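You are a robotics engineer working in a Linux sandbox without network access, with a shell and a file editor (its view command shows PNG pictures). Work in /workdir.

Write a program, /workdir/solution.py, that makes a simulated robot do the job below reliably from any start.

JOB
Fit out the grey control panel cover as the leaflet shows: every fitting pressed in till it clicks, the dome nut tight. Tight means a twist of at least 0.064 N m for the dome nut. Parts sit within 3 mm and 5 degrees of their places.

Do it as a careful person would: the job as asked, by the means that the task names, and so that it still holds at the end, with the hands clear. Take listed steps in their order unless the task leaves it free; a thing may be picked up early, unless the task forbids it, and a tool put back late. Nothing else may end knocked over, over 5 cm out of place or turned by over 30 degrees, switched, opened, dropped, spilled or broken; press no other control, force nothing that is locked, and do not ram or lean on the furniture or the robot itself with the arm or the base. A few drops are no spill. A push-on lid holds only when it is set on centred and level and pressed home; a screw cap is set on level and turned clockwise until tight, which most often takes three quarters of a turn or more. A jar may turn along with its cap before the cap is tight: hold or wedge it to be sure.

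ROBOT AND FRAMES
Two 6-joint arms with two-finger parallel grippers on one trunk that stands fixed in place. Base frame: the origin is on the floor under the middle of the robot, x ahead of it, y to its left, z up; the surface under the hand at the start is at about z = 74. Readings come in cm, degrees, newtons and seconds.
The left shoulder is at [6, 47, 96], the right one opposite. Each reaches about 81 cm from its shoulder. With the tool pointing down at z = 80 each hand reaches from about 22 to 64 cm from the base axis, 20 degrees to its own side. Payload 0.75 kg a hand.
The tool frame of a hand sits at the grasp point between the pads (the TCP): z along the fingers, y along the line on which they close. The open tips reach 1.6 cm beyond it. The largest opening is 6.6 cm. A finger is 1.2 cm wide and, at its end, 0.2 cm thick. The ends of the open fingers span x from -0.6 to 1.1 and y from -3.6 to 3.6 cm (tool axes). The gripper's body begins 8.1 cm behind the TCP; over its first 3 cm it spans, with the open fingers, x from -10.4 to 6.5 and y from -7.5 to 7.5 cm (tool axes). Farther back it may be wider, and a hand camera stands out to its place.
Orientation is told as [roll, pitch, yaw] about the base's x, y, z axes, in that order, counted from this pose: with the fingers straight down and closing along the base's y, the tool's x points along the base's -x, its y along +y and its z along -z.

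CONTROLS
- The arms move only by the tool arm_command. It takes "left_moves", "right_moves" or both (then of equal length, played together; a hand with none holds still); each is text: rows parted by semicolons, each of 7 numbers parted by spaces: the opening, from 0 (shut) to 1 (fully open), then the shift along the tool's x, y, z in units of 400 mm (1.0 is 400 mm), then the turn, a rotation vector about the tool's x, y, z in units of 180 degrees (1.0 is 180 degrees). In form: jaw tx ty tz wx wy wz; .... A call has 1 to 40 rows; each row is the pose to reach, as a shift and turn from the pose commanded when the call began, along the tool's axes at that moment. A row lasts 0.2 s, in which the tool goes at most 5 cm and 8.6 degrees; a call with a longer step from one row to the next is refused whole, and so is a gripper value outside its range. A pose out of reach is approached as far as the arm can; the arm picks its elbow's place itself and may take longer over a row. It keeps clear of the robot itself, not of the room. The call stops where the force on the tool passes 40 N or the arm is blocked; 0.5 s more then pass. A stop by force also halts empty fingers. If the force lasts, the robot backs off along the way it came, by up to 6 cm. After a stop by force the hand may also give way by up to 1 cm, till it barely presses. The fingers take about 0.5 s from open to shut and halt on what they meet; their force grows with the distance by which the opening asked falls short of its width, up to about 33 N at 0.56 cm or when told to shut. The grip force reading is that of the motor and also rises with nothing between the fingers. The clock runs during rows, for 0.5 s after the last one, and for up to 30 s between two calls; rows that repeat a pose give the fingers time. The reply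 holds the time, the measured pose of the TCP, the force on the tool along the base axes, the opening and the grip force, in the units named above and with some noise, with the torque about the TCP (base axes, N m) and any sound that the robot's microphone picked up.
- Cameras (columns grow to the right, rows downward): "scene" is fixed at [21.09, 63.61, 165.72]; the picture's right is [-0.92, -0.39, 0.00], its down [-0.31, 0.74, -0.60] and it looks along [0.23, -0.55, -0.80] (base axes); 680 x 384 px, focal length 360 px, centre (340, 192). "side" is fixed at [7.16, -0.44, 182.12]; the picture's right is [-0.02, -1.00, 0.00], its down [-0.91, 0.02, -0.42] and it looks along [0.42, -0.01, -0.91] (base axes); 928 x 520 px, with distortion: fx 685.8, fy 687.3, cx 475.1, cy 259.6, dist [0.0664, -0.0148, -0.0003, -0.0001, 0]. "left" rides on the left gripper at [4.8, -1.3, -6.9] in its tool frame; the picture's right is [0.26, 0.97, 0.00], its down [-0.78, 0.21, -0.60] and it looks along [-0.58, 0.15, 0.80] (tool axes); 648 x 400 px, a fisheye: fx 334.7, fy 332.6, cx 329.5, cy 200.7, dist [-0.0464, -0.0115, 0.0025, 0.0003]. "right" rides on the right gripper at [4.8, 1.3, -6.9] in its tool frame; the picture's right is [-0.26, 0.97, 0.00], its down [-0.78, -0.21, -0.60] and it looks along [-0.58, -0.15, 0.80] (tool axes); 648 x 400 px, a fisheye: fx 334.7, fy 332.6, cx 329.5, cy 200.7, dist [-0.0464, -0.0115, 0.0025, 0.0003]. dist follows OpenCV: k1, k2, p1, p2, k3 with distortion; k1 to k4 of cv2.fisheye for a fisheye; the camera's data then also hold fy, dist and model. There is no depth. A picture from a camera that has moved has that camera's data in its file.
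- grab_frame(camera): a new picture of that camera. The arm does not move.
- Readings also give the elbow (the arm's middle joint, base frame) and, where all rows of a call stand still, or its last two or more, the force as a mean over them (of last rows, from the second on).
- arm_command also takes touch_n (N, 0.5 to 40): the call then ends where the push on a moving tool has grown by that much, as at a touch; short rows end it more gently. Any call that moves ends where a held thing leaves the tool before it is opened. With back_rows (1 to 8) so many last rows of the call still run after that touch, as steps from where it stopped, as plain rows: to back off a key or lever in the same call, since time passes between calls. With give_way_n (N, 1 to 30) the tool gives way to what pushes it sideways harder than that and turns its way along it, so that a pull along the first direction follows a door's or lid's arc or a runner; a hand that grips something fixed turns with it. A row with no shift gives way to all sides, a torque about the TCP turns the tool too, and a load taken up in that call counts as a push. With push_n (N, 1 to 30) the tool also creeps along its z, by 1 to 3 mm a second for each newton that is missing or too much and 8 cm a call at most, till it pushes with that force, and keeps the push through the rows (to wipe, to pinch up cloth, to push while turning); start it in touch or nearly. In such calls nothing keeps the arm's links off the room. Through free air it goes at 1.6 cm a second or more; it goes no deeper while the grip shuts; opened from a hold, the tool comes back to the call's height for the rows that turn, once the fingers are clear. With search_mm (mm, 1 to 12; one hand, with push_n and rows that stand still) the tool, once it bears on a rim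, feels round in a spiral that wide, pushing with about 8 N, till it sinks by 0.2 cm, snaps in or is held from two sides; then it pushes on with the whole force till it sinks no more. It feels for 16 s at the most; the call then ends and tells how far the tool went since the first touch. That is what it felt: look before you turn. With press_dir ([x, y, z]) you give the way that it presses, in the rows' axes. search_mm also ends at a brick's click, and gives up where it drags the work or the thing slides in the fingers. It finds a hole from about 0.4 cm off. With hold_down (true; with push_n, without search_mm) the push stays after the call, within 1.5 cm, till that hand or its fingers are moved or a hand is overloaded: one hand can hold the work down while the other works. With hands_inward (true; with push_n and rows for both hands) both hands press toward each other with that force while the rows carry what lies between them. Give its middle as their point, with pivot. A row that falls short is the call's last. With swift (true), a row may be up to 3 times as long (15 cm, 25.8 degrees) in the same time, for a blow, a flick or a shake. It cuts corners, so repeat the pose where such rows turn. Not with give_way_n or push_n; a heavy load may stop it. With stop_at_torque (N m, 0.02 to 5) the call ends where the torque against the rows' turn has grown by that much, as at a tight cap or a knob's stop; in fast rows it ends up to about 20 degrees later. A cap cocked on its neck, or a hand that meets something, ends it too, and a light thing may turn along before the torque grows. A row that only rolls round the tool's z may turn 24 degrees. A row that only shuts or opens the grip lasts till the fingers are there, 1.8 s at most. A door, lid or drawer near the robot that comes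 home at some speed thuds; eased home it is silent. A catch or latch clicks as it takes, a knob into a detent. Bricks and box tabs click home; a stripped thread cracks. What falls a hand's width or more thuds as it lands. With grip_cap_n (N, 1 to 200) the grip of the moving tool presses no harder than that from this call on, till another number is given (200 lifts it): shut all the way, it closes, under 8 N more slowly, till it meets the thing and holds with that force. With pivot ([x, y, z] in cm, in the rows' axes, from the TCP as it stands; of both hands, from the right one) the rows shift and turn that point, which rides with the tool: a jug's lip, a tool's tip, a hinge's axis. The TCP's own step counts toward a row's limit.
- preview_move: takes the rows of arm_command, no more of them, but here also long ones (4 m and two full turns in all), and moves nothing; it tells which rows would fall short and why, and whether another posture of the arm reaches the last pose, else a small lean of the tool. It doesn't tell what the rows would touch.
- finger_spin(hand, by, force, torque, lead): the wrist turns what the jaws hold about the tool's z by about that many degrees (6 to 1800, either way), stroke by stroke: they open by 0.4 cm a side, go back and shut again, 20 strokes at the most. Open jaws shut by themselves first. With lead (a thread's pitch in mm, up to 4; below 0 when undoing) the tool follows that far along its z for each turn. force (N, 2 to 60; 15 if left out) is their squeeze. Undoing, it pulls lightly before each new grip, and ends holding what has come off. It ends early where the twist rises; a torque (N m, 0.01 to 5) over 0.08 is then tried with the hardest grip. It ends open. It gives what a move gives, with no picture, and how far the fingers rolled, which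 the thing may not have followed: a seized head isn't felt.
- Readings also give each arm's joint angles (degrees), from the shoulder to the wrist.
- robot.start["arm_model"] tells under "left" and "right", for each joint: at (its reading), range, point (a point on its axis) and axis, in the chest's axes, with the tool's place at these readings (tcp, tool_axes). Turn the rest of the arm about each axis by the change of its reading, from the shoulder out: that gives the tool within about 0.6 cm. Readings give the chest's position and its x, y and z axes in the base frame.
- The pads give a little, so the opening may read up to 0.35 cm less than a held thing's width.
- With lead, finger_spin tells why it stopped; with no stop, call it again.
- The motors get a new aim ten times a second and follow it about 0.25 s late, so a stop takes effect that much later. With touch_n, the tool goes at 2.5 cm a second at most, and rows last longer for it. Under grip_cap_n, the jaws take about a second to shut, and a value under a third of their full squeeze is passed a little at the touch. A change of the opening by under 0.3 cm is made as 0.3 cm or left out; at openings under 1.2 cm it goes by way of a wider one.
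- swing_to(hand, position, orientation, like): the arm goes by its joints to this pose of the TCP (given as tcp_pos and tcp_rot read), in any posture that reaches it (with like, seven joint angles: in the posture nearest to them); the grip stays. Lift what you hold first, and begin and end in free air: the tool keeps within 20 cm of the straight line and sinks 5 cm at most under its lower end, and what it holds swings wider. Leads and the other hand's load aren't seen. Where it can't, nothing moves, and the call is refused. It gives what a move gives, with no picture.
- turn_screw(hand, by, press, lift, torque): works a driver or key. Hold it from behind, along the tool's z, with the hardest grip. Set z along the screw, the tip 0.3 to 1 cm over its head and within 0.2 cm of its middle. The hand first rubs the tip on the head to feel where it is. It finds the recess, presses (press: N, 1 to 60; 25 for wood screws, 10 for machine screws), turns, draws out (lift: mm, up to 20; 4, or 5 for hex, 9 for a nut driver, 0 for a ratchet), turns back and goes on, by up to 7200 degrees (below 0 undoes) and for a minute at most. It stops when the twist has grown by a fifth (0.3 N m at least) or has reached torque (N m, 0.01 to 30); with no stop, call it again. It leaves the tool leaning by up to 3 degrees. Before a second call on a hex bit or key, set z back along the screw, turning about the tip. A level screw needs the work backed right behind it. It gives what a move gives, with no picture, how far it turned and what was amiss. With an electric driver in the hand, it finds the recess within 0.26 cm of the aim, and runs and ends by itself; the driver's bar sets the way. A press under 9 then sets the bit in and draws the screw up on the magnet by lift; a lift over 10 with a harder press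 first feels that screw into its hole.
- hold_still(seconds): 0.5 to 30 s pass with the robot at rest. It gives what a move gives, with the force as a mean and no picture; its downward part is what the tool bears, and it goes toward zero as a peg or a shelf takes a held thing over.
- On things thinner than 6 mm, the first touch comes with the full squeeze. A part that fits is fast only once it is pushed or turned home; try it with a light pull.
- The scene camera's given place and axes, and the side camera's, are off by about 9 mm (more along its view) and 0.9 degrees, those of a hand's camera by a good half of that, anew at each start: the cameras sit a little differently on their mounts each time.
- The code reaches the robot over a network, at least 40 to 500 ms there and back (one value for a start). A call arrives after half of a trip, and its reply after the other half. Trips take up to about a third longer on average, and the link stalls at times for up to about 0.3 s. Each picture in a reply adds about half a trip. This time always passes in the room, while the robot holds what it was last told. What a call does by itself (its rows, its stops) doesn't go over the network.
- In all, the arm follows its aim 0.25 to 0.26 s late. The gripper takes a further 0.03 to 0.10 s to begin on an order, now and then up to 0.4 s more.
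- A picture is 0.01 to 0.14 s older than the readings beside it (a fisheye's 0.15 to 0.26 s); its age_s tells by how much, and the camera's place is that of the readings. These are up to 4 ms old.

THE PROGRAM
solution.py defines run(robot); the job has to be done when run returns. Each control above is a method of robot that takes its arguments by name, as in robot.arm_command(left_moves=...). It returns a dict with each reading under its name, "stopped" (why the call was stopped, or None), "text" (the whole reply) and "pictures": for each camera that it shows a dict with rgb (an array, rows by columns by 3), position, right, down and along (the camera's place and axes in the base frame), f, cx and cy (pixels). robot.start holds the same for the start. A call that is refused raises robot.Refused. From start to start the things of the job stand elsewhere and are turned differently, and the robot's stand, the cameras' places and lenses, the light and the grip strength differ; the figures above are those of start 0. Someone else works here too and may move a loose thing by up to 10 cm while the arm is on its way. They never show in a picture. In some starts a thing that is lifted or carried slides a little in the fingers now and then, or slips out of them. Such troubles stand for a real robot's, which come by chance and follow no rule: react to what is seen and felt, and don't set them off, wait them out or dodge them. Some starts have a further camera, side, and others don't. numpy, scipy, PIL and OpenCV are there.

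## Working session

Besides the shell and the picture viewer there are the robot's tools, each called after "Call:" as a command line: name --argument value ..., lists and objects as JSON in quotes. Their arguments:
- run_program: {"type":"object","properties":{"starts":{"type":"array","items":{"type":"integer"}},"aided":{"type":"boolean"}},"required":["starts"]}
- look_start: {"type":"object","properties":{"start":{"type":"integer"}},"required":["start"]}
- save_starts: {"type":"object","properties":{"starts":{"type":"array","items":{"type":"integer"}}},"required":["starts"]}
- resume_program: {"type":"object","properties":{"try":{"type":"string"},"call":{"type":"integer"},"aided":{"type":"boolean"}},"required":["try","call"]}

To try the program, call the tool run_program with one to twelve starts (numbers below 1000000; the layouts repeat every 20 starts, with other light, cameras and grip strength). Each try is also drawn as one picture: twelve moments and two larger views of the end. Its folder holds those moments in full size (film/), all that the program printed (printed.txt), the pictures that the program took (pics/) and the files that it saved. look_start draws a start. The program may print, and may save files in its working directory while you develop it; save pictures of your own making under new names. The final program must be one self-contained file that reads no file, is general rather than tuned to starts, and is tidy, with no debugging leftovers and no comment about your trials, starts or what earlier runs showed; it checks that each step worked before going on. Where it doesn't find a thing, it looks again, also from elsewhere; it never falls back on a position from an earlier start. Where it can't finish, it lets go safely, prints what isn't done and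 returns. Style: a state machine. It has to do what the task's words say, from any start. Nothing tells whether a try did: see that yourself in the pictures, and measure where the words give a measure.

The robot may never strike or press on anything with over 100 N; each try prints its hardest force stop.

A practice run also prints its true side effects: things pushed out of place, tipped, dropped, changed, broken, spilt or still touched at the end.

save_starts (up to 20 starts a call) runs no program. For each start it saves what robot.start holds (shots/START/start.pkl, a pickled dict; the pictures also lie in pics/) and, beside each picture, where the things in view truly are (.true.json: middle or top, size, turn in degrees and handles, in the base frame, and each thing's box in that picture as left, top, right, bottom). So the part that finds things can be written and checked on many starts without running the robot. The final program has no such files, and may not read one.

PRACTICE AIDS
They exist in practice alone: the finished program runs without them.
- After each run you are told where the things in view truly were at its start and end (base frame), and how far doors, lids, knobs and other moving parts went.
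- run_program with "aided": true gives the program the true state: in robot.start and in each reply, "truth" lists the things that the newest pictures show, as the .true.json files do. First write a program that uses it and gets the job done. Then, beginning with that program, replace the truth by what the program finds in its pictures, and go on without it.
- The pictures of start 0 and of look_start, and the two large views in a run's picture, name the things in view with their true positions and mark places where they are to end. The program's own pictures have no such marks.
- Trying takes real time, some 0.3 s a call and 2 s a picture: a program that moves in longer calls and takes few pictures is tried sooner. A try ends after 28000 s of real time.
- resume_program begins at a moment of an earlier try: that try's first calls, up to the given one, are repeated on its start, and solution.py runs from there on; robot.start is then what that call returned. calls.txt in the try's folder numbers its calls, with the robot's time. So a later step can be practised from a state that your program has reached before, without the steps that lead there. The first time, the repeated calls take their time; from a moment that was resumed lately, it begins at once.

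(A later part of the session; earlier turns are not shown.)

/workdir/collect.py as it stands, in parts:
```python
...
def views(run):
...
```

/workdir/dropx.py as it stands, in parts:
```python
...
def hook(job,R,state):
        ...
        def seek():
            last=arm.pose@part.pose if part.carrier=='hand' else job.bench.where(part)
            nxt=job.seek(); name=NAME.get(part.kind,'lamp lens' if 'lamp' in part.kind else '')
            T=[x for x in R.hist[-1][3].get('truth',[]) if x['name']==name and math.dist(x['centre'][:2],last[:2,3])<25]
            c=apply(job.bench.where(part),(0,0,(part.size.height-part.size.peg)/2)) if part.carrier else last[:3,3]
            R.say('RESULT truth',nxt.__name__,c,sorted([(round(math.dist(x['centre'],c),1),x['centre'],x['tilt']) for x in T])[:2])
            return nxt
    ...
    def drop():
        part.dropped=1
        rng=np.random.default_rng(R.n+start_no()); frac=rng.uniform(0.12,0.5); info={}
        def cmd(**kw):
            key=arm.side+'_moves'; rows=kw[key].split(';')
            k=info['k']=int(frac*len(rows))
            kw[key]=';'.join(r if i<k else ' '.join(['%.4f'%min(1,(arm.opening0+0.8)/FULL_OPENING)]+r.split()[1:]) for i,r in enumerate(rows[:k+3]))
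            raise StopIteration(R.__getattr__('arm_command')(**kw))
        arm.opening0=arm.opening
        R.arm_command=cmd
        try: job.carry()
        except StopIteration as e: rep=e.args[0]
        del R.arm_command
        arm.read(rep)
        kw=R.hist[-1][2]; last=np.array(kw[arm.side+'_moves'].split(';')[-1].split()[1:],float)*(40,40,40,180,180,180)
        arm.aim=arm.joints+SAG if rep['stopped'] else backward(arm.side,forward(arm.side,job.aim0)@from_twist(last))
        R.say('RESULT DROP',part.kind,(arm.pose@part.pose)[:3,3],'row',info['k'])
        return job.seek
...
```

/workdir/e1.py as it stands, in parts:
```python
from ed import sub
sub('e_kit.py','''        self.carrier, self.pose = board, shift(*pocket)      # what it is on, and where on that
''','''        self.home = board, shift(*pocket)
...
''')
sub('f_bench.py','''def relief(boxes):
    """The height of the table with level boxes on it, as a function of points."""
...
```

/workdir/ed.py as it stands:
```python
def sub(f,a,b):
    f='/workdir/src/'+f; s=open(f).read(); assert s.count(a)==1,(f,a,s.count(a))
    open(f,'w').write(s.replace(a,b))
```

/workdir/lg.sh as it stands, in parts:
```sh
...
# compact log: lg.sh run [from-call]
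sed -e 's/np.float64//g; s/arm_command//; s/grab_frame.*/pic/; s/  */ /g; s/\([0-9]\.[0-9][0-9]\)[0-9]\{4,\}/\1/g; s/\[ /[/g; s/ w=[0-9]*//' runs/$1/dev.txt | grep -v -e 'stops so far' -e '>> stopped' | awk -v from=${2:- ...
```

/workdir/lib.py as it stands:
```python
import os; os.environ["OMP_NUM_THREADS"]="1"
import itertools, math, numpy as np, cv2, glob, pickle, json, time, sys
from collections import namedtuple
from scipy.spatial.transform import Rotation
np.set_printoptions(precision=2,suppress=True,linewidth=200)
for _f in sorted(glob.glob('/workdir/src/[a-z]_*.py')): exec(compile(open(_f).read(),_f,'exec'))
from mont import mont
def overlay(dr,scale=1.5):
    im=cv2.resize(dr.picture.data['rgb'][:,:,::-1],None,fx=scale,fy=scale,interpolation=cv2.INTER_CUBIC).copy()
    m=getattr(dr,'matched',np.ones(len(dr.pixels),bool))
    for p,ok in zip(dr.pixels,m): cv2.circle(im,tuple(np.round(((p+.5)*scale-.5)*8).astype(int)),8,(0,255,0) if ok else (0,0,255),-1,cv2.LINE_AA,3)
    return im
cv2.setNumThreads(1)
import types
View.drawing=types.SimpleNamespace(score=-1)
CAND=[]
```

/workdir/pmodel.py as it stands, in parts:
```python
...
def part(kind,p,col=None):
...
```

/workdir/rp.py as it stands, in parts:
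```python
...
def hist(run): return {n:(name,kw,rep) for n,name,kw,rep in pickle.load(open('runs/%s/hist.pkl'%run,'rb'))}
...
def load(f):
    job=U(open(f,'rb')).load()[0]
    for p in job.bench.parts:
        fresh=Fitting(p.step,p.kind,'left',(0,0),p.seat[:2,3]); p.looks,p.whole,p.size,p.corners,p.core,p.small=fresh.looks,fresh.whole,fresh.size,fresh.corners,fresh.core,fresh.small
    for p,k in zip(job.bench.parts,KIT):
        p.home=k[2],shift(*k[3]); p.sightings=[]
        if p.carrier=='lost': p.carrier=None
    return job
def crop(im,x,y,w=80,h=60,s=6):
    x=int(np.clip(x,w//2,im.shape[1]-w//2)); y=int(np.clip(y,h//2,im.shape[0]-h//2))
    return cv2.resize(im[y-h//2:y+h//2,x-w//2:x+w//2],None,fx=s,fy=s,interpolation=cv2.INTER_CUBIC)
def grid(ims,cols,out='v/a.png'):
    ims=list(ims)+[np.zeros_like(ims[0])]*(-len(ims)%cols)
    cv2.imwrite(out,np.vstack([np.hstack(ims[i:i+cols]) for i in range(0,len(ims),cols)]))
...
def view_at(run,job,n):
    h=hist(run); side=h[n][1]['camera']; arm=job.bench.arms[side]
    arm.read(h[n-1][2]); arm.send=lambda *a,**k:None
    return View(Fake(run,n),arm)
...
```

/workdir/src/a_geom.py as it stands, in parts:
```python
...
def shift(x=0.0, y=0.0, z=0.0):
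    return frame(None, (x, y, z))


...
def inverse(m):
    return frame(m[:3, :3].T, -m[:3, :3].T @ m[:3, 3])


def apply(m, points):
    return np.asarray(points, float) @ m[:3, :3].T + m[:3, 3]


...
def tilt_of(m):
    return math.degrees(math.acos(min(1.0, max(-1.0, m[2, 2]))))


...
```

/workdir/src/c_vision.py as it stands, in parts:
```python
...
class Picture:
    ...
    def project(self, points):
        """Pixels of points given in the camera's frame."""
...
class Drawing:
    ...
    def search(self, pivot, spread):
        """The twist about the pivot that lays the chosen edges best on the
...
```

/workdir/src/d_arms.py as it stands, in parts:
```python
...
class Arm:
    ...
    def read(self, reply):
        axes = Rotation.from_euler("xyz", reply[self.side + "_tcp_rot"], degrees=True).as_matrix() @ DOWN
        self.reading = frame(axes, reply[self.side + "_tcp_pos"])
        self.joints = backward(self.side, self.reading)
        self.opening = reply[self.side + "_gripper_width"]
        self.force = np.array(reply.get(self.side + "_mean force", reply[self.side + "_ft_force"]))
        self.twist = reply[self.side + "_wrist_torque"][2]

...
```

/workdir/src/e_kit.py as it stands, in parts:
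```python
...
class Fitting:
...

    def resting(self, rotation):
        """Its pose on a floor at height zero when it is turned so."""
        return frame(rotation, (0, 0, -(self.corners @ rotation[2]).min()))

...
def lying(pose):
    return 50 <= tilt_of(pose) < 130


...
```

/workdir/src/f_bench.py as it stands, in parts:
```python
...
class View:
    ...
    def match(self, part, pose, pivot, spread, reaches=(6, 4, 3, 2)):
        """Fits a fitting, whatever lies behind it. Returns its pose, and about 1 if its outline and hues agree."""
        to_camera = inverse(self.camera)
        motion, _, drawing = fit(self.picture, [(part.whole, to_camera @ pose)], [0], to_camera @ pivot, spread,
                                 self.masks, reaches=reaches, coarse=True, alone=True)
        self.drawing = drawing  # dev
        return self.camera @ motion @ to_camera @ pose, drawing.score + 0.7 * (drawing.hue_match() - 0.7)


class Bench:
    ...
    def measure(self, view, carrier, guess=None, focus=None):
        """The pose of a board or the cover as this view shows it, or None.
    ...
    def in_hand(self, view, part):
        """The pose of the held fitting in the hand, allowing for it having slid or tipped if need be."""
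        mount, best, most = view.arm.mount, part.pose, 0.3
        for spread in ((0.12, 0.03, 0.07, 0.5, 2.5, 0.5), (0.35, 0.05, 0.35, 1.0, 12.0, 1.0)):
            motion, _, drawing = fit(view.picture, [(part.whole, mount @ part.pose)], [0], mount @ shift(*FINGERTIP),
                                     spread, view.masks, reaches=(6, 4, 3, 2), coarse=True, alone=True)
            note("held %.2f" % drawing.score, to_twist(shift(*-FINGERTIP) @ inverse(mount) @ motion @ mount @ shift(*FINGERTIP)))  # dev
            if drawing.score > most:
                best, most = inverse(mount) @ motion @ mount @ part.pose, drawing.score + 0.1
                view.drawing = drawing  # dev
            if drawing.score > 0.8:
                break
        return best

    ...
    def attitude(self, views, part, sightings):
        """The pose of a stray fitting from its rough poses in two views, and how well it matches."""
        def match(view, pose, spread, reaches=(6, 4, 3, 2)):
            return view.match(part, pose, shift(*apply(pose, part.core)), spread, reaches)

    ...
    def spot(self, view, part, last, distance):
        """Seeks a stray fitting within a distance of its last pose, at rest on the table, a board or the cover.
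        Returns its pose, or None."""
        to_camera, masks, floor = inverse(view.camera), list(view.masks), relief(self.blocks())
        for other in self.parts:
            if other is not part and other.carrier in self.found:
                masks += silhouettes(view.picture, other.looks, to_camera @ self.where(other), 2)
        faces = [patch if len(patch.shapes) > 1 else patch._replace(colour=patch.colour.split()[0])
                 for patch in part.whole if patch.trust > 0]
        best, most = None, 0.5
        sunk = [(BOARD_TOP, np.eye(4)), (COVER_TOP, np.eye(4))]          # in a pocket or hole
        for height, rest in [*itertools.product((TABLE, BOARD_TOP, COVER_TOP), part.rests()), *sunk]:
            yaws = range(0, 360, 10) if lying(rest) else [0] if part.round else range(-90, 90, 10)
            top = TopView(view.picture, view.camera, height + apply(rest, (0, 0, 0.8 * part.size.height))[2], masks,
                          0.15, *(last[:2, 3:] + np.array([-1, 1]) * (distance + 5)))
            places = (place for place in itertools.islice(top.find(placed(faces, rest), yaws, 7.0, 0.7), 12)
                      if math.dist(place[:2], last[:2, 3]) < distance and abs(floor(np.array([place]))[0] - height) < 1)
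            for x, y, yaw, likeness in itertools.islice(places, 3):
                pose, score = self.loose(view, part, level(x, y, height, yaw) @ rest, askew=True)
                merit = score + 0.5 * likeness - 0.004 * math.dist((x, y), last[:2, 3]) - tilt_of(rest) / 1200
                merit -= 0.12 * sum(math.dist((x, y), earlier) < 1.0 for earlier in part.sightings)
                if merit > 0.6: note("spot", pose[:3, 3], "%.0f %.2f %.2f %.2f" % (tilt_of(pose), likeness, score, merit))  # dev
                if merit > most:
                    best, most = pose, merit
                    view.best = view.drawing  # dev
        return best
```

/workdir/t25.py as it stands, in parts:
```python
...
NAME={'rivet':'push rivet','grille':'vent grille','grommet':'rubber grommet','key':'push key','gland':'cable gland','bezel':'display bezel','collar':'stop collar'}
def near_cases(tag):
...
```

View /workdir/v/a.png

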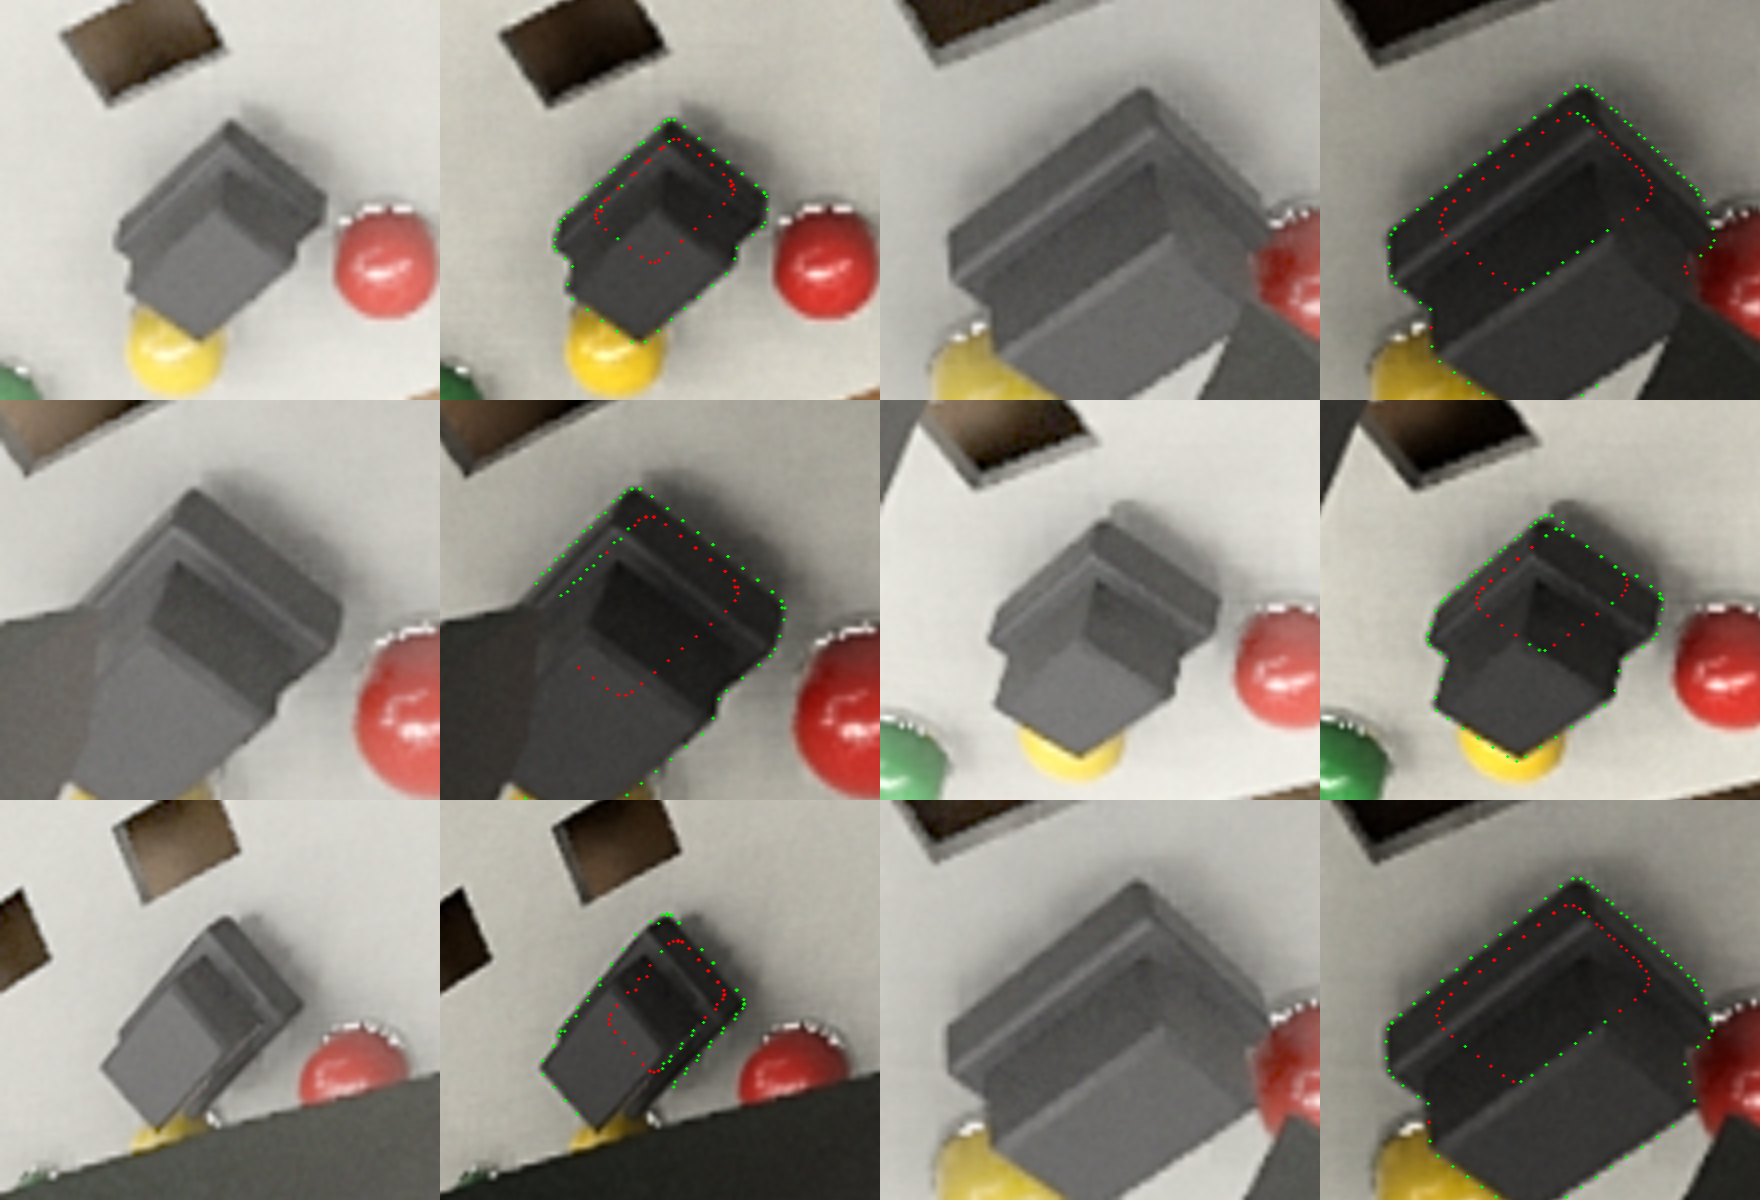

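```bash
cd /workdir && ls -lt t3*.py t2[6-9].py *.pkl | head -24; for f in $(grep -l "attitude\|\.spot(" t*.py); do echo "--- $f"; wc -l $f; done; cat $(grep -l "att.pkl" t*.py | tail -1) | head -60
```

```text
-rw-r--r-- 1 agent agent      1096 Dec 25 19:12 t38.py
-rw-r--r-- 1 agent agent     15964 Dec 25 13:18 att.pkl
-rw-r--r-- 1 agent agent     15964 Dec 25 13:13 att_old.pkl
-rw-r--r-- 1 agent agent      1724 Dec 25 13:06 t37.py
-rw-r--r-- 1 agent agent     49585 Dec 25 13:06 new.pkl
-rw-r--r-- 1 agent agent     49845 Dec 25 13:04 old.pkl
-rw-r--r-- 1 agent agent      1167 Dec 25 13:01 t36.py
-rw-r--r-- 1 agent agent       687 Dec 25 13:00 t35.py
-rw-r--r-- 1 agent agent       703 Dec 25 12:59 t34.py
-rw-r--r-- 1 agent agent       673 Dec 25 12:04 t33.py
-rw-r--r-- 1 agent agent      1191 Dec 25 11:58 t32.py
-rw-r--r-- 1 agent agent      1797 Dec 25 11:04 t27.py
-rw-r--r-- 1 agent agent      1018 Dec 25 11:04 t31.py
-rw-r--r-- 1 agent agent    155868 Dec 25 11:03 far.pkl
-rw-r--r-- 1 agent agent      1563 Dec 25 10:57 t30.py
-rw-r--r-- 1 agent agent      1296 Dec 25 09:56 t29.py
-rw-r--r-- 1 agent agent 138691388 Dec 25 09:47 near_032.pkl
-rw-r--r-- 1 agent agent       573 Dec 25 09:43 t28.py
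-rw-r--r-- 1 agent agent      2035 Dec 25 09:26 t26.py
-rw-r--r-- 1 agent agent   2976278 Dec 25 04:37 vc.pkl
-rw-r--r-- 1 agent agent   2208625 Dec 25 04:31 vb.pkl
-rw-r--r-- 1 agent agent   1668724 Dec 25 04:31 va.pkl
-rw-r--r-- 1 agent agent     20310 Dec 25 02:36 layouts.pkl
-rw-r--r-- 1 agent agent      1546 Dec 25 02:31 t3.py
--- t19.py
31 t19.py
--- t25.py
33 t25.py
--- t26.py
36 t26.py
--- t27.py
28 t27.py
--- t30.py
24 t30.py
--- t37.py
24 t37.py
from rp import *
D=pickle.load(open('near_032.pkl','rb')); A=pickle.load(open('att.pkl','rb'))
def job(i):
    run,n,j,views,poses,lines,t=D[i]; part=j.part; pose=A[i]; out=[]; t0=time.time()
    for p in j.bench.parts:
        if p.carrier=='lost': p.carrier=None
    if part.round: pose[:3,:3]=turn(2,math.degrees(math.atan2(pose[1,2],pose[0,2])))@turn(1,tilt_of(pose))
    part.strayed=True; seat=j.bench.place('cover')@part.seat
    for step in range(4):
        j.bench.put(part,'table',pose)
        for gap in GAPS:
            plan,relay=plan_route(part,j.bench.arms,pose,seat,j.bench.room(part,gap))
            if plan.side: break
        if not plan.side: out.append('NONE'); break
        h0=hand_on(pose@plan.source,plan.grasp); h1=hand_on((seat if relay is None else relay)@plan.target,plan.grasp)
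        out.append('%s c%.0f g%s lean %.0f>%.0f %s'%(plan.side[0],plan.cost,gap,180-tilt_of(h0),180-tilt_of(h1),'seat' if relay is None else 'T%.0f'%tilt_of(relay)))
        if relay is None: break
        pose=relay
    return '%d %s T%.0f %s | %s %.0fs'%(i,part.kind,tilt_of(A[i]),np.round(A[i][:3,3]),' | '.join(out),time.time()-t0)
if __name__=='__main__':
    import multiprocessing as mp
    for r in mp.Pool(2).map(job,list(map(int,sys.argv[1:])) or range(len(D)),1): print(r)
```

```bash
cd /workdir && cat t26.py; echo ----; cat t27.py; echo ----; cat t30.py; echo ---; cat t37.py; echo ---; cat t25.py
```

```text
from rp import *
D=pickle.load(open('near_032.pkl','rb'))
def attitudes(part):
    spins=[0] if part.round or part.kind=='nut' else range(0,90 if part.kind=='gland' else 180,30)
    for tilt in range(0,181,30):
        for az in np.linspace(0,360,max(1,round(12*math.sin(math.radians(tilt)))),endpoint=False):
            for spin in spins: yield turn(2,az)@turn(1,tilt)@turn(2,spin)
def one(view,part,pose,spread,reaches=(6,4,3,2)):
    tc=inverse(view.camera); c=apply(pose,(0,0,0.6*part.size.height))
    m,_,d=fit(view.picture,[(part.whole,tc@pose)],[0],tc@shift(*c),spread,view.masks,reaches=reaches,coarse=True,alone=True)
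    return view.camera@m@tc@pose,d
def job(i):
    run,n,j,views,poses,lines,t=D[i]; part=j.part
    if max(part.size.half)>=2: return None
    fresh=Fitting(part.step,part.kind,'left',(0,0),part.seat[:2,3]); part.whole=fresh.whole
    for v in views: v.picture.rgb=v.picture.data['rgb'].astype(np.float32)
    c=crossing(lines); res=[]; t0=time.time()
    for R in attitudes(part):
        pose=frame(R,c-R@(0,0,0.6*part.size.height))
        p,d=one(views[0],part,pose,(0.2,0.2,0.05,8,8,8),(4,2)); res.append((d.score,p))
    res.sort(key=lambda e:-e[0]); out=[]
    for s,p in res[:8]:
        p2,d2=one(views[1],part,p,(0.15,0.15,0.1,4,4,4)); p1,d1=one(views[0],part,p2,(0.1,0.1,0.05,.1,.1,.1))
        out.append((d1.score+d2.score,p2,d1,d2))
    out.sort(key=lambda e:-e[0])
    ims=[]
    for v,d in zip(views,out[0][2:]):
        q=v.picture.project(apply(inverse(v.camera),c)); ims.append(crop(overlay(d,1.5),*(q*1.5),150,150,1))
    im=np.vstack(ims); cv2.putText(im,str(i),(2,12),0,0.45,(255,255,255))
    return '%d %s T%s old %.0f | %s %.0fs'%(i,part.kind,t and t['tilt'],tilt_of(poses[1]),' '.join('%.0f:%.2f'%(tilt_of(p),s) for s,p,*_ in out[:5]),time.time()-t0),im
if __name__=='__main__':
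    import multiprocessing as mp
    sel=list(map(int,sys.argv[1:])) or range(len(D))
    R=[r for r in mp.Pool(2).map(job,sel,1) if r]
    for r in R: print(r[0])
    grid([r[1] for r in R][:36],12)
----
from rp import *
import lib
D=pickle.load(open('near_032.pkl','rb'))
def job(i):
    run,n,j,views,poses,lines,t=D[i]; part=j.part; log=[]
    lib.note=lambda *a: log.append(' '.join(map(str,a)))
    for p,k in zip(j.bench.parts,KIT):
        f=Fitting(*k); p.home,p.corners,p.core,p.small,p.whole=f.home,f.corners,f.core,f.small,f.whole
        p.sightings=[]
        if p.carrier=='lost': p.carrier=None
    for v in views: v.picture.rgb=v.picture.data['rgb'].astype(np.float32)
    t0=time.time(); pose,score=j.bench.attitude(views,part,poses)
    v=views[1]; q=v.picture.project(apply(inverse(v.camera),crossing(lines))); im=crop(overlay(v.drawing,1.5),*(q*1.5),150,150,1) if part.small else cv2.resize(crop(overlay(v.drawing,1.5),*(q*1.5),300,300,1),(150,150))
    cv2.putText(im,str(i),(2,12),0,0.45,(255,255,255))
    c=apply(pose,(0,0,(part.size.height-part.size.peg)/2))
    plan=None
    j.bench.put(part,'table',pose); part.strayed=tilt_of(pose)>6 or math.dist(pose[:3,3],(j.bench.place(part.home[0])@part.home[1])[:3,3])>0.7
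    for gap in GAPS[:1] if os.environ.get('NP') else GAPS:
        plan,relay=(Plan(0,'-',0,0,0),0) if os.environ.get('NP') else plan_route(part,j.bench.arms,pose,j.bench.place('cover')@part.seat,j.bench.room(part,gap))
        if plan.side: break
    return '%d %s T%s %s| %.0f %s | %s | %s %.0f gap %s %.0fs'%(i,part.kind,t and t['tilt'],t and np.round(c-t['centre'],1),tilt_of(pose),np.round(pose[:3,3],1),log[0][10:42],plan.side,plan.cost,gap,time.time()-t0),im,pose
if __name__=='__main__':
    import multiprocessing as mp
    sel=list(map(int,sys.argv[1:])) or range(len(D))
    R=[r for r in mp.Pool(2).map(job,sel,1) if r]
    for r in R: print(r[0])
    pickle.dump({i:r[2] for i,r in zip(sel,R)},open('att.pkl','wb'))
    grid([r[1] for r in R],12)
----
# far-view candidates with truth
from rp import *
import lib
NAME={'rivet':'push rivet','grille':'vent grille','grommet':'rubber grommet','key':'push key','gland':'cable gland','bezel':'display bezel','collar':'stop collar'}
def job(a):
    run,n,f=a; h=hist(run); j=load(f); p=j.part; b=j.bench
    if p.carrier!='hand' or not(p.kind in NAME or 'lamp' in p.kind): return
    m=next((k for k in range(n+2,n+9) if h[k][0]=='grab_frame' and h[k][1]['camera']==j.arm.side),None)
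    if m is None: return
    last=j.arm.pose@p.pose; v=view_at(run,j,m); p.carrier=None
    for c in (j.arm.side,'cover'): b.measure(v,c)
    lib.CAND.clear(); b.spot(v,p,last,25)
    name=NAME.get(p.kind,'lamp lens'); others=[b.where(o)[:3,3] for o in b.parts if o.kind.split()[-1]==p.kind.split()[-1] and o is not p and o.carrier]
    T=[x for x in h[m][2]['truth'] if x['name']==name and all(math.dist(x['centre'],o)>1.6 for o in others) and math.dist(x['centre'][:2],last[:2,3])<26]
    out=[]
    for pose,*ft in lib.CAND:
        c=apply(pose,(0,0,(p.size.height-p.size.peg)/2)); cam=v.camera[:3,3]
        err=min([np.linalg.norm(np.cross(np.array(t['centre'])-cam,(c-cam)/np.linalg.norm(c-cam))) for t in T],default=99)
        out.append((err,*ft))
    return run,m,p.kind,[(t['centre'],t['tilt']) for t in T],np.array(out)
if __name__=='__main__':
    import multiprocessing as mp
    A=[(d[5:],n,f) for d in sorted(glob.glob('runs/03[23]_*')) for n,f in states(d[5:],'seek')]
    R=[r for r in mp.Pool(2).map(job,A,1) if r]; pickle.dump(R,open('far.pkl','wb')); print(len(R))
---
# far-view candidates with truth
from rp import *
import lib
NAME={'rivet':'push rivet','grille':'vent grille','grommet':'rubber grommet','key':'push key','gland':'cable gland','bezel':'display bezel','collar':'stop collar'}
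def job(a):
    run,n,f=a; h=hist(run); j=load(f); p=j.part; b=j.bench
    if p.carrier!='hand' or not(p.kind in NAME or 'lamp' in p.kind): return
    m=next((k for k in range(n+2,n+9) if h[k][0]=='grab_frame' and h[k][1]['camera']==j.arm.side),None)
    if m is None: return
    last=j.arm.pose@p.pose; v=view_at(run,j,m); p.carrier=None
    for c in (j.arm.side,'cover'): b.measure(v,c)
    r=b.spot(v,p,last,25); lib.CAND[:]=[] if r is None else [(r,)]
    name=NAME.get(p.kind,'lamp lens'); others=[b.where(o)[:3,3] for o in b.parts if o.kind.split()[-1]==p.kind.split()[-1] and o is not p and o.carrier]
    T=[x for x in h[m][2]['truth'] if x['name']==name and all(math.dist(x['centre'],o)>1.6 for o in others) and math.dist(x['centre'][:2],last[:2,3])<26]
    out=[]
    for pose,*ft in lib.CAND:
        c=apply(pose,(0,0,(p.size.height-p.size.peg)/2)); cam=v.camera[:3,3]
        err=min([np.linalg.norm(np.cross(np.array(t['centre'])-cam,(c-cam)/np.linalg.norm(c-cam))) for t in T],default=99)
        out.append((err,*ft))
    return run,m,p.kind,[(t['centre'],t['tilt']) for t in T],np.array(out)
if __name__=='__main__':
    import multiprocessing as mp
    A=[(d[5:],n,f) for d in sorted(glob.glob('runs/03[23]_*')) for n,f in states(d[5:],'seek')]
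    R=[r for r in mp.Pool(2).map(job,A,1) if r]; print(len(R),'ok',sum(len(r[4])>0 and r[4][0,0]<1.3 for r in R),'bad',[(r[0],r[1],r[2]) for r in R if len(r[4]) and r[4][0,0]>=1.3],'none',[(r[0],r[1],r[2]) for r in R if not len(r[4])])
---
# near-view data set from a forced-drop run
from rp import *
import re
NAME={'rivet':'push rivet','grille':'vent grille','grommet':'rubber grommet','key':'push key','gland':'cable gland','bezel':'display bezel','collar':'stop collar'}
def near_cases(tag):
    for d in sorted(glob.glob('runs/%s_*'%tag)):
        run=d[5:]; grabs=[]; n=0; S=dict(states(run,'seek'))
        for l in open(d+'/dev.txt'):
            m=re.match(r'#(\d+) .*? (\w+) ',l)
            if l.startswith('#'):
                n=int(l[1:].split()[0])
                if "grab_frame" in l and ("'left'" in l or "'right'" in l): grabs.append(n)
            if '== seek' in l: at=n
            if 'RESULT stray' in l:
                p=np.array(l.split('[')[1].split(']')[0].split(),float)
                yield run,S[at],grabs[-2:],p
if __name__=='__main__':
    out=[]
    for run,f,(a,b_),p in near_cases(sys.argv[1]):
        j=load(f); part=j.part; b=j.bench; part.carrier=None; views=[]; lines=[]; pose=shift(*p); poses=[]
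        for n in (a,b_):
            v=view_at(run,j,n)
            for c in (j.arm.side,'cover'): b.measure(v,c)
            q=b.spot(v,part,pose,3.0); pose=pose if q is None else q; poses.append(pose)
            lines.append((v.camera[:3,3],apply(pose,(0,0,0.6*part.size.height))))
            v.drawing=v.best=None; v.picture._blurred={}; views.append(v)
        for arm in b.arms.values(): arm.__dict__.pop('send',None)
        name=NAME.get(part.kind,'lamp lens' if 'lamp' in part.kind else '')
        T=[x for x in hist(run)[b_][2]['truth'] if x['name']==name and math.dist(x['centre'][:2],p[:2])<3]
        t=min(T,key=lambda x:math.dist(x['centre'],p)) if T else None
        for v in views: v.picture.rgb=None
        out.append((run,a,j,views,poses,lines,t))
    pickle.dump(out,open('near_%s.pkl'%sys.argv[1],'wb')); print(len(out)); print(out[0][-1])
```

```bash
cd /workdir && cat > t39.py <<'E'
from rp import *
import re
for d in sorted(glob.glob('runs/03[23]_*')):
    L=open(d+'/dev.txt').read().replace('np.float64','').split('\n'); out=[]; cur=None
    for l in L:
        if 'RESULT DROP' in l: cur=[l.split('DROP')[1].split('[')[0].strip()]; out.append(cur)
        elif cur is None: continue
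        elif 'RESULT truth' in l:
            m=re.search(r'\[\(\(?([\d.]+)\)?, \[(.*?)\], (\d+)\)',l)
            if len(cur)==1: cur.append('T%s@%s'%(m.group(3),','.join('%.0f'%float(x) for x in m.group(2).split(','))) if m else '?')
            else: cur.append('s')
        elif 'GIVE UP' in l: cur.append('FAIL')
    print(d[5:],'; '.join(' '.join(c) for c in out if 'FAIL' in c or c[0] in('grille','bezel','collar','window')))
E
python3 t39.py
```

```text
032_start104 rivet T180@41,-23,77 FAIL; rivet T71@26,-39,75 FAIL; grille T150@62,-17,76 FAIL; grommet T180@53,-18,75 FAIL; grille T0@51,35,77 s; grommet T132@50,35,76 FAIL; red lamp T96@18,8,75 FAIL; key T90@52,-18,76 FAIL; bezel T0@50,42,77; collar T0@50,-37,76; stop button ? s FAIL; window ?
032_start121 rivet T92@46,26,75 FAIL; rivet T92@46,26,75 FAIL; rivet T62@39,-28,77 s FAIL; grille T0@57,-26,76 FAIL; grommet T0@50,-30,76 FAIL; grille T0@59,15,80; green lamp T96@59,1,76 FAIL; red lamp T0@51,-24,76 FAIL; key T35@40,34,77 FAIL; bezel T2@58,30,75 s; collar T0@49,-36,77; window ?
032_start126 grille T18@60,-24,77; grille T0@58,37,76; collar T0@52,-36,76; bezel T36@64,35,76 FAIL; stop button ? s FAIL; window ? FAIL
032_start132 rivet T92@56,-17,75 FAIL; grille T0@51,-28,76; grille T0@64,30,77; grommet T0@58,44,76 FAIL; green lamp T0@58,31,76 FAIL; red lamp T96@30,10,75 FAIL; key T118@53,32,77 s s FAIL; gland T18@52,39,77 s FAIL; collar T0@48,-24,77; bezel T180@71,8,75 FAIL; nut ? FAIL; window ? FAIL
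033_start125 rivet T92@39,-18,75 s FAIL; grille T32@61,-16,76 FAIL; grille T0@55,32,76; bezel T15@62,30,76; collar T0@44,-36,77; stop button ? FAIL; window ?
033_start129 grille T0@63,-27,76 FAIL; grille T0@57,39,77; yellow lamp T96@49,43,77 s FAIL; red lamp T96@61,-34,77 s s s s s s s s FAIL; bezel T13@52,50,77; collar T0@57,-38,77; window ? s FAIL
033_start131 rivet ? FAIL; grille T0@53,-24,76; grille T0@55,33,77; red lamp T96@47,-16,75 s s s s s s s s FAIL; gland T180@29,50,76 FAIL; bezel T0@56,44,77; collar T0@47,-31,77; window ?; nut ? s s s s FAIL
033_start136 grille T0@59,-24,76; grille T0@61,36,76; gland T123@49,49,78 FAIL; bezel T10@63,46,77; collar T0@52,-32,77; stop button ? s FAIL; window ? s; nut ? s s s s s s FAIL
```

```bash
cd /workdir && cat > t40.py <<'E'
# near-view evaluation against the truth
from rp import *
import re,lib
from t25 import near_cases,NAME
def cases():
    seen=set()
    for tag in TAGS:
        for run,f,(a,b_),p in near_cases(tag):
            kind=load(f).part.kind; name=NAME.get(kind,'lamp lens' if 'lamp' in kind else '')
            T=[x for x in hist(run)[b_][2].get('truth',[]) if x['name']==name and math.dist(x['centre'][:2],p[:2])<3]
            if not T: continue
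            t=min(T,key=lambda x:math.dist(x['centre'],p)); key=(run,tuple(np.round(t['centre'])),t['tilt'])
            if key in seen: continue
            seen.add(key); yield run,f,(a,b_),p,t
TAGS=os.environ.get('TAGS','032 033 054 055').split()
def job(c):
    run,f,ns,p,t=c; j=load(f); part=j.part; b=j.bench; part.carrier=None; views=[]; poses=[]; pose=shift(*p); log=[]; t0=time.time()
    lib.note=lambda *a: log.append(' '.join(map(str,a)))
    head='%s %d %s T%d'%(run,ns[0],part.kind,t['tilt'])
    for n in ns:
        v=view_at(run,j,n)
        for c in (j.arm.side,'cover'): b.measure(v,c)
        pose=b.spot(v,part,pose,3.0)
        if pose is None: return head+' NOT SPOTTED',False
        views.append(v); poses.append(pose)
    pose,score=b.attitude(views,part,poses)
    err=apply(pose,(0,0,(part.size.height-part.size.peg)/2))-t['centre']
    ok=abs(tilt_of(pose)-t['tilt'])<20 and np.linalg.norm(err)<1.6 and score>=0.4
    return '%s -> %.0f %.2f %s %s %.0fs'%(head,tilt_of(pose),score,np.round(err,1),log[-1][10:],time.time()-t0),ok
if __name__=='__main__':
    import multiprocessing as mp
    C=list(cases()); hist.cache_clear()
    C=[c for i,c in enumerate(C) if c[4]['tilt']>12 or i%3==0]
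    if len(sys.argv)>2: C=[c for c in C if any(s in '%s %d '%(c[0],c[2][0]) for s in sys.argv[2:])]
    R=mp.Pool(2).map(job,C,1)
    open(sys.argv[1],'w').write('\n'.join(('ok  ' if r[1] else 'BAD ')+r[0] for r in R)+'\n')
    print(len(R),'ok',sum(r[1] for r in R))
E
time python3 t40.py o1.txt; grep BAD o1.txt | cut -c1-170
```

```text
82 ok 74
BAD 032_start126 139 rivet T180 -> 3 0.76 [-0.1 -0.4 -0.5] 3:0.95(-1.0) 154:0.72(0.0) 26:0.79(-0.7) 174:0.82(0.7) 4s
BAD 032_start132 450 red lamp T96 -> 65 0.25 [-0.7  0.   0.6] 65:0.36(0.7) 62:0.38(1.2) 29:0.17(0.6) 87:0.30(1.1) 4s
BAD 032_start132 527 key T118 -> 54 0.24 [-0.7  0.3  0.4] 54:0.25(0.0) 52:0.24(0.0) 53:0.21(-0.0) 23:0.28(-0.6) 17s
BAD 032_start132 581 key T135 -> 150 0.16 [-0.1 -0.1 -0.5] 150:0.43(-1.3) 146:0.30(-0.9) 87:0.44(-2.0) 151:0.31(-1.0) 15s
BAD 033_start131 183 rivet T180 -> 94 -0.20 [ 4.   0.2 -4.6] 94:0.12(-6.5) 92:0.06(-6.7) 148:0.05(-7.0) 121:0.01(-5.5) 4s
BAD 033_start131 519 red lamp T96 -> 69 0.62 [-0.   0.4  0.1] 69:0.63(-0.1) 90:0.58(0.0) 91:0.50(0.0) 119:0.44(0.0) 4s
BAD 033_start136 435 green lamp T166 NOT SPOTTED
BAD 054_start277 21 key T180 -> 49 0.31 [ 0.2 -0.1  0.7] 49:0.32(-0.2) 89:0.29(0.3) 96:0.27(-0.3) 89:0.25(0.2) 24s
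real	4m24.125s
user	8m36.447s
sys	0m5.150s
```

```bash
cd /workdir && python3 - <<'E'
from ed import sub
sub('e_kit.py','''    def resting(self, rotation):''','''    def seen_from(self, eye):
        """Its patches in the order in which they cover each other, less the faces that look away from the eye."""
        shown = [p for p in self.whole if len(p.shapes) > 1 or np.ptp(p.shapes[0][:, 2]) or eye[2] > p.shapes[0][0, 2]]
        return sorted(shown, key=lambda p: (len(p.shapes), -abs(p.shapes[0][:, 2].mean() - eye[2])))

    def resting(self, rotation):''')
sub('f_bench.py','''        to_camera = inverse(self.camera)
        motion, _, drawing = fit(self.picture, [(part.whole, to_camera @ pose)], [0], to_camera @ pivot, spread,
''','''        to_camera = inverse(self.camera)
        patches = part.seen_from(inverse(to_camera @ pose)[:3, 3])
        motion, _, drawing = fit(self.picture, [(patches, to_camera @ pose)], [0], to_camera @ pivot, spread,
''')
sub('f_bench.py','''        faces = [patch if len(patch.shapes) > 1 else patch._replace(colour=patch.colour.split()[0])
                 for patch in part.whole if patch.trust > 0]
        best, most''','''        best, most''')
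sub('f_bench.py','''            yaws = range(0, 360, 10) if lying(rest)''','''            faces = [patch if len(patch.shapes) > 1 else patch._replace(colour=patch.colour.split()[0])
                     for patch in part.seen_from(20 * rest[2, :3] + part.core) if patch.trust > 0]
            yaws = range(0, 360, 10) if lying(rest)''')
E
time python3 t40.py o2.txt; grep BAD o2.txt | cut -c1-170; paste <(awk '{for(i=1;i<=NF;i++) if($i=="->") print $(i-2),$(i-1),$(i+1),$(i+2); if($NF=="SPOTTED") print "x x x x"}' o1.txt) <(awk '{for(i=1;i<=NF;i++) if($i=="->") print $(i+1),$(i+2); if($NF=="SPOTTED") print "x x"}' o2.txt) | awk '$4!=$6' | tr '\t\n' ' ;'
```

```text
82 ok 69
BAD 032_start121 289 grommet T33 -> 152 1.11 [-1.2  0.4  0.9] 152:1.14(-0.1) 153:1.10(0.0) 178:1.10(0.4) 150:1.05(-0.1) 6s
BAD 032_start121 792 gland T31 -> 162 0.76 [-0.7  0.1  0.7] 162:0.81(-0.4) 153:0.80(-0.4) 131:0.76(-0.3) 155:0.80(-0.6) 11s
BAD 032_start126 96 rivet T0 -> 179 1.03 [-0.1 -0.5  1.5] 179:1.06(-0.0) 2:1.03(0.0) 156:0.84(-0.2) 148:0.81(-0.2) 6s
BAD 032_start126 516 grommet T28 -> 153 1.03 [ 0.5 -0.9  0.8] 153:1.05(-0.2) 27:1.03(-0.0) 27:1.03(-0.0) 151:0.99(-0.2) 9s
BAD 032_start132 261 grommet T35 -> 153 1.13 [-0.4 -0.1  0.9] 153:1.15(0.0) 151:1.11(-0.0) 177:1.10(0.4) 151:1.04(0.0) 7s
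BAD 032_start132 888 gland T18 -> 154 0.98 [-0.7  0.1  0.4] 154:1.01(-0.2) 27:0.88(0.0) 174:0.97(-0.6) 148:0.85(-0.1) 12s
BAD 033_start125 356 grommet T35 -> 154 1.08 [-0.3 -0.3  0.7] 154:1.10(-0.2) 152:1.10(-0.2) 178:1.10(0.3) 123:1.06(-0.2) 8s
BAD 033_start131 183 rivet T180 -> 94 -0.22 [ 4.   0.2 -4.5] 94:0.10(-6.5) 120:0.08(-6.5) 92:0.06(-6.6) 61:0.01(-7.9) 8s
BAD 033_start131 287 grommet T26 -> 151 1.11 [-0.2  0.2  0.8] 151:1.14(-0.1) 153:1.10(-0.2) 153:1.09(-0.2) 178:1.08(0.2) 8s
BAD 033_start131 372 grommet T0 -> 178 1.12 [-0.5  0.3  1. ] 178:1.15(-0.1) 150:1.12(-0.4) 1:1.01(-0.1) 153:1.11(-0.7) 8s
BAD 033_start131 519 red lamp T96 -> 70 0.62 [-0.   0.4  0.1] 70:0.63(-0.1) 92:0.61(0.0) 118:0.61(0.0) 91:0.59(-0.3) 7s
BAD 033_start136 396 grommet T0 -> 177 1.11 [-0.5  0.4  1. ] 177:1.14(-0.1) 1:1.02(-0.1) 155:1.08(-0.5) 147:1.07(-0.6) 8s
BAD 033_start136 435 green lamp T166 NOT SPOTTED
rivet T180 179 0.95 179 0.98;grommet T180 178 0.80 179 0.94;gland T30 30 1.01 31 1.00;grommet T33 31 1.00 152 1.11;lamp T96 95 0.75 94 0.78;gland T31 35 1.02 162 0.76;gland T90 88 0.65 89 0.67;rivet T180 3 0.76 176 0.85;rivet T180 180 0.99 179 0.97;rivet T180 180 1.03 180 1.02;lamp T96 92 0.72 88 0.96;lamp T96 93 0.94 96 0.97;lamp T96 92 0.78 97 0.92;rivet T92 92 0.96 92 0.92;grommet T35 32 1.01 153 1.13;lamp T96 65 0.25 115 0.76;key T118 54 0.24 112 0.82;key T135 150 0.16 134 1.10;gland T18 20 0.94 154 0.98;grommet T35 33 0.99 154 1.08;grommet T69 68 1.06 68 1.08;key T0 1 1.08 2 1.09;rivet T180 175 0.77 175 0.83;rivet T180 94 -0.20 94 -0.22;grommet T26 26 1.01 151 1.11;grommet T0 1 1.00 178 1.12;lamp T96 93 0.75 89 0.84;rivet T92 92 0.89 92 0.88;grommet T0 0 1.01 177 1.11;key T180 49 0.31 179 1.11;
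real	6m43.203s
user	12m54.443s
sys	0m9.081s
```

```bash
cd /workdir && grep "grommet\|gland" o2.txt | cut -c1-60 | tr '\n' ';'; cat > t41.py <<'E'
from t40 import *
def job2(c):
    run,f,ns,p,t=c; j=load(f); part=j.part; b=j.bench; part.carrier=None; views=[]; poses=[]; pose=shift(*p)
    for n in ns:
        v=view_at(run,j,n)
        for c in (j.arm.side,'cover'): b.measure(v,c)
        q=b.spot(v,part,pose,3.0); pose=pose if q is None else q
        views.append(v); poses.append(pose)
    pose,score=b.attitude(views,part,poses); ims=[]
    for v in views:
        v.match(part,pose,shift(*apply(pose,part.core)),(0.02,)*6,(2,))
        x,y=v.picture.project(apply(inverse(v.camera)@pose,(0,0,0.2))); w=110 if part.small else 220
        g=(255*(v.picture.data['rgb'][:,:,::-1]/255.)**0.55).astype(np.uint8)
        ims+=[cv2.resize(crop(g,x,y,w,w,3),(250,250)),cv2.resize(crop(overlay(v.drawing,3),3*x,3*y,3*w,3*w,1),(250,250),interpolation=cv2.INTER_AREA)]
    im=np.hstack(ims[:3]); cv2.putText(im,'%s %s T%d -> %.0f'%(run[-8:],part.kind,t['tilt'],tilt_of(pose)),(3,14),0,0.5,(0,255,255)); return im
if __name__=='__main__':
    import multiprocessing as mp
    C=[c for c in cases() if any(s in '%s %d '%(c[0],c[2][0]) for s in sys.argv[1:])]; hist.cache_clear()
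    grid(mp.Pool(2).map(job2,C,1),2)
E
python3 t41.py "121 289" "131 372" "121 792" "132 888" "126 96" $(grep "grommet T180\|gland T1[0-9][0-9]\|gland T90" o2.txt | awk '{print "XX"$2"_"$3}' | head -0) "$(grep 'grommet T180' o2.txt | head -1 | awk '{print $2,$3}')" "$(grep 'gland T90' o2.txt | head -1 | awk '{print $2,$3}')" "136 435" "131 519" "$(grep 'rivet T180' o2.txt | head -1 | awk '{print $2,$3}')"
```

```text
ok  032_start104 224 grommet T180 -> 179 0.94 [ 0.1 -0.4  0.;ok  032_start104 734 gland T30 -> 31 1.00 [ 0.3 -0.4 -0. ] 3;BAD 032_start121 289 grommet T33 -> 152 1.11 [-1.2  0.4  0.9;BAD 032_start121 792 gland T31 -> 162 0.76 [-0.7  0.1  0.7] ;ok  032_start121 843 gland T33 -> 32 0.94 [-0.6  0.2  0.1] 3;ok  032_start121 893 gland T34 -> 35 1.06 [-0.6  0.2  0. ] 3;ok  032_start121 934 gland T90 -> 89 0.67 [-0.7  0.1  0.1] 8;BAD 032_start126 516 grommet T28 -> 153 1.03 [ 0.5 -0.9  0.8;BAD 032_start132 261 grommet T35 -> 153 1.13 [-0.4 -0.1  0.9;BAD 032_start132 888 gland T18 -> 154 0.98 [-0.7  0.1  0.4] ;BAD 033_start125 356 grommet T35 -> 154 1.08 [-0.3 -0.3  0.7;ok  033_start125 595 gland T0 -> 1 1.02 [-0.3 -0.3  0.1] 1:1;ok  033_start129 400 grommet T69 -> 68 1.08 [-0.3 -0.4  0.1];BAD 033_start131 287 grommet T26 -> 151 1.11 [-0.2  0.2  0.8;BAD 033_start131 372 grommet T0 -> 178 1.12 [-0.5  0.3  1. ];BAD 033_start136 396 grommet T0 -> 177 1.11 [-0.5  0.4  1. ];
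```

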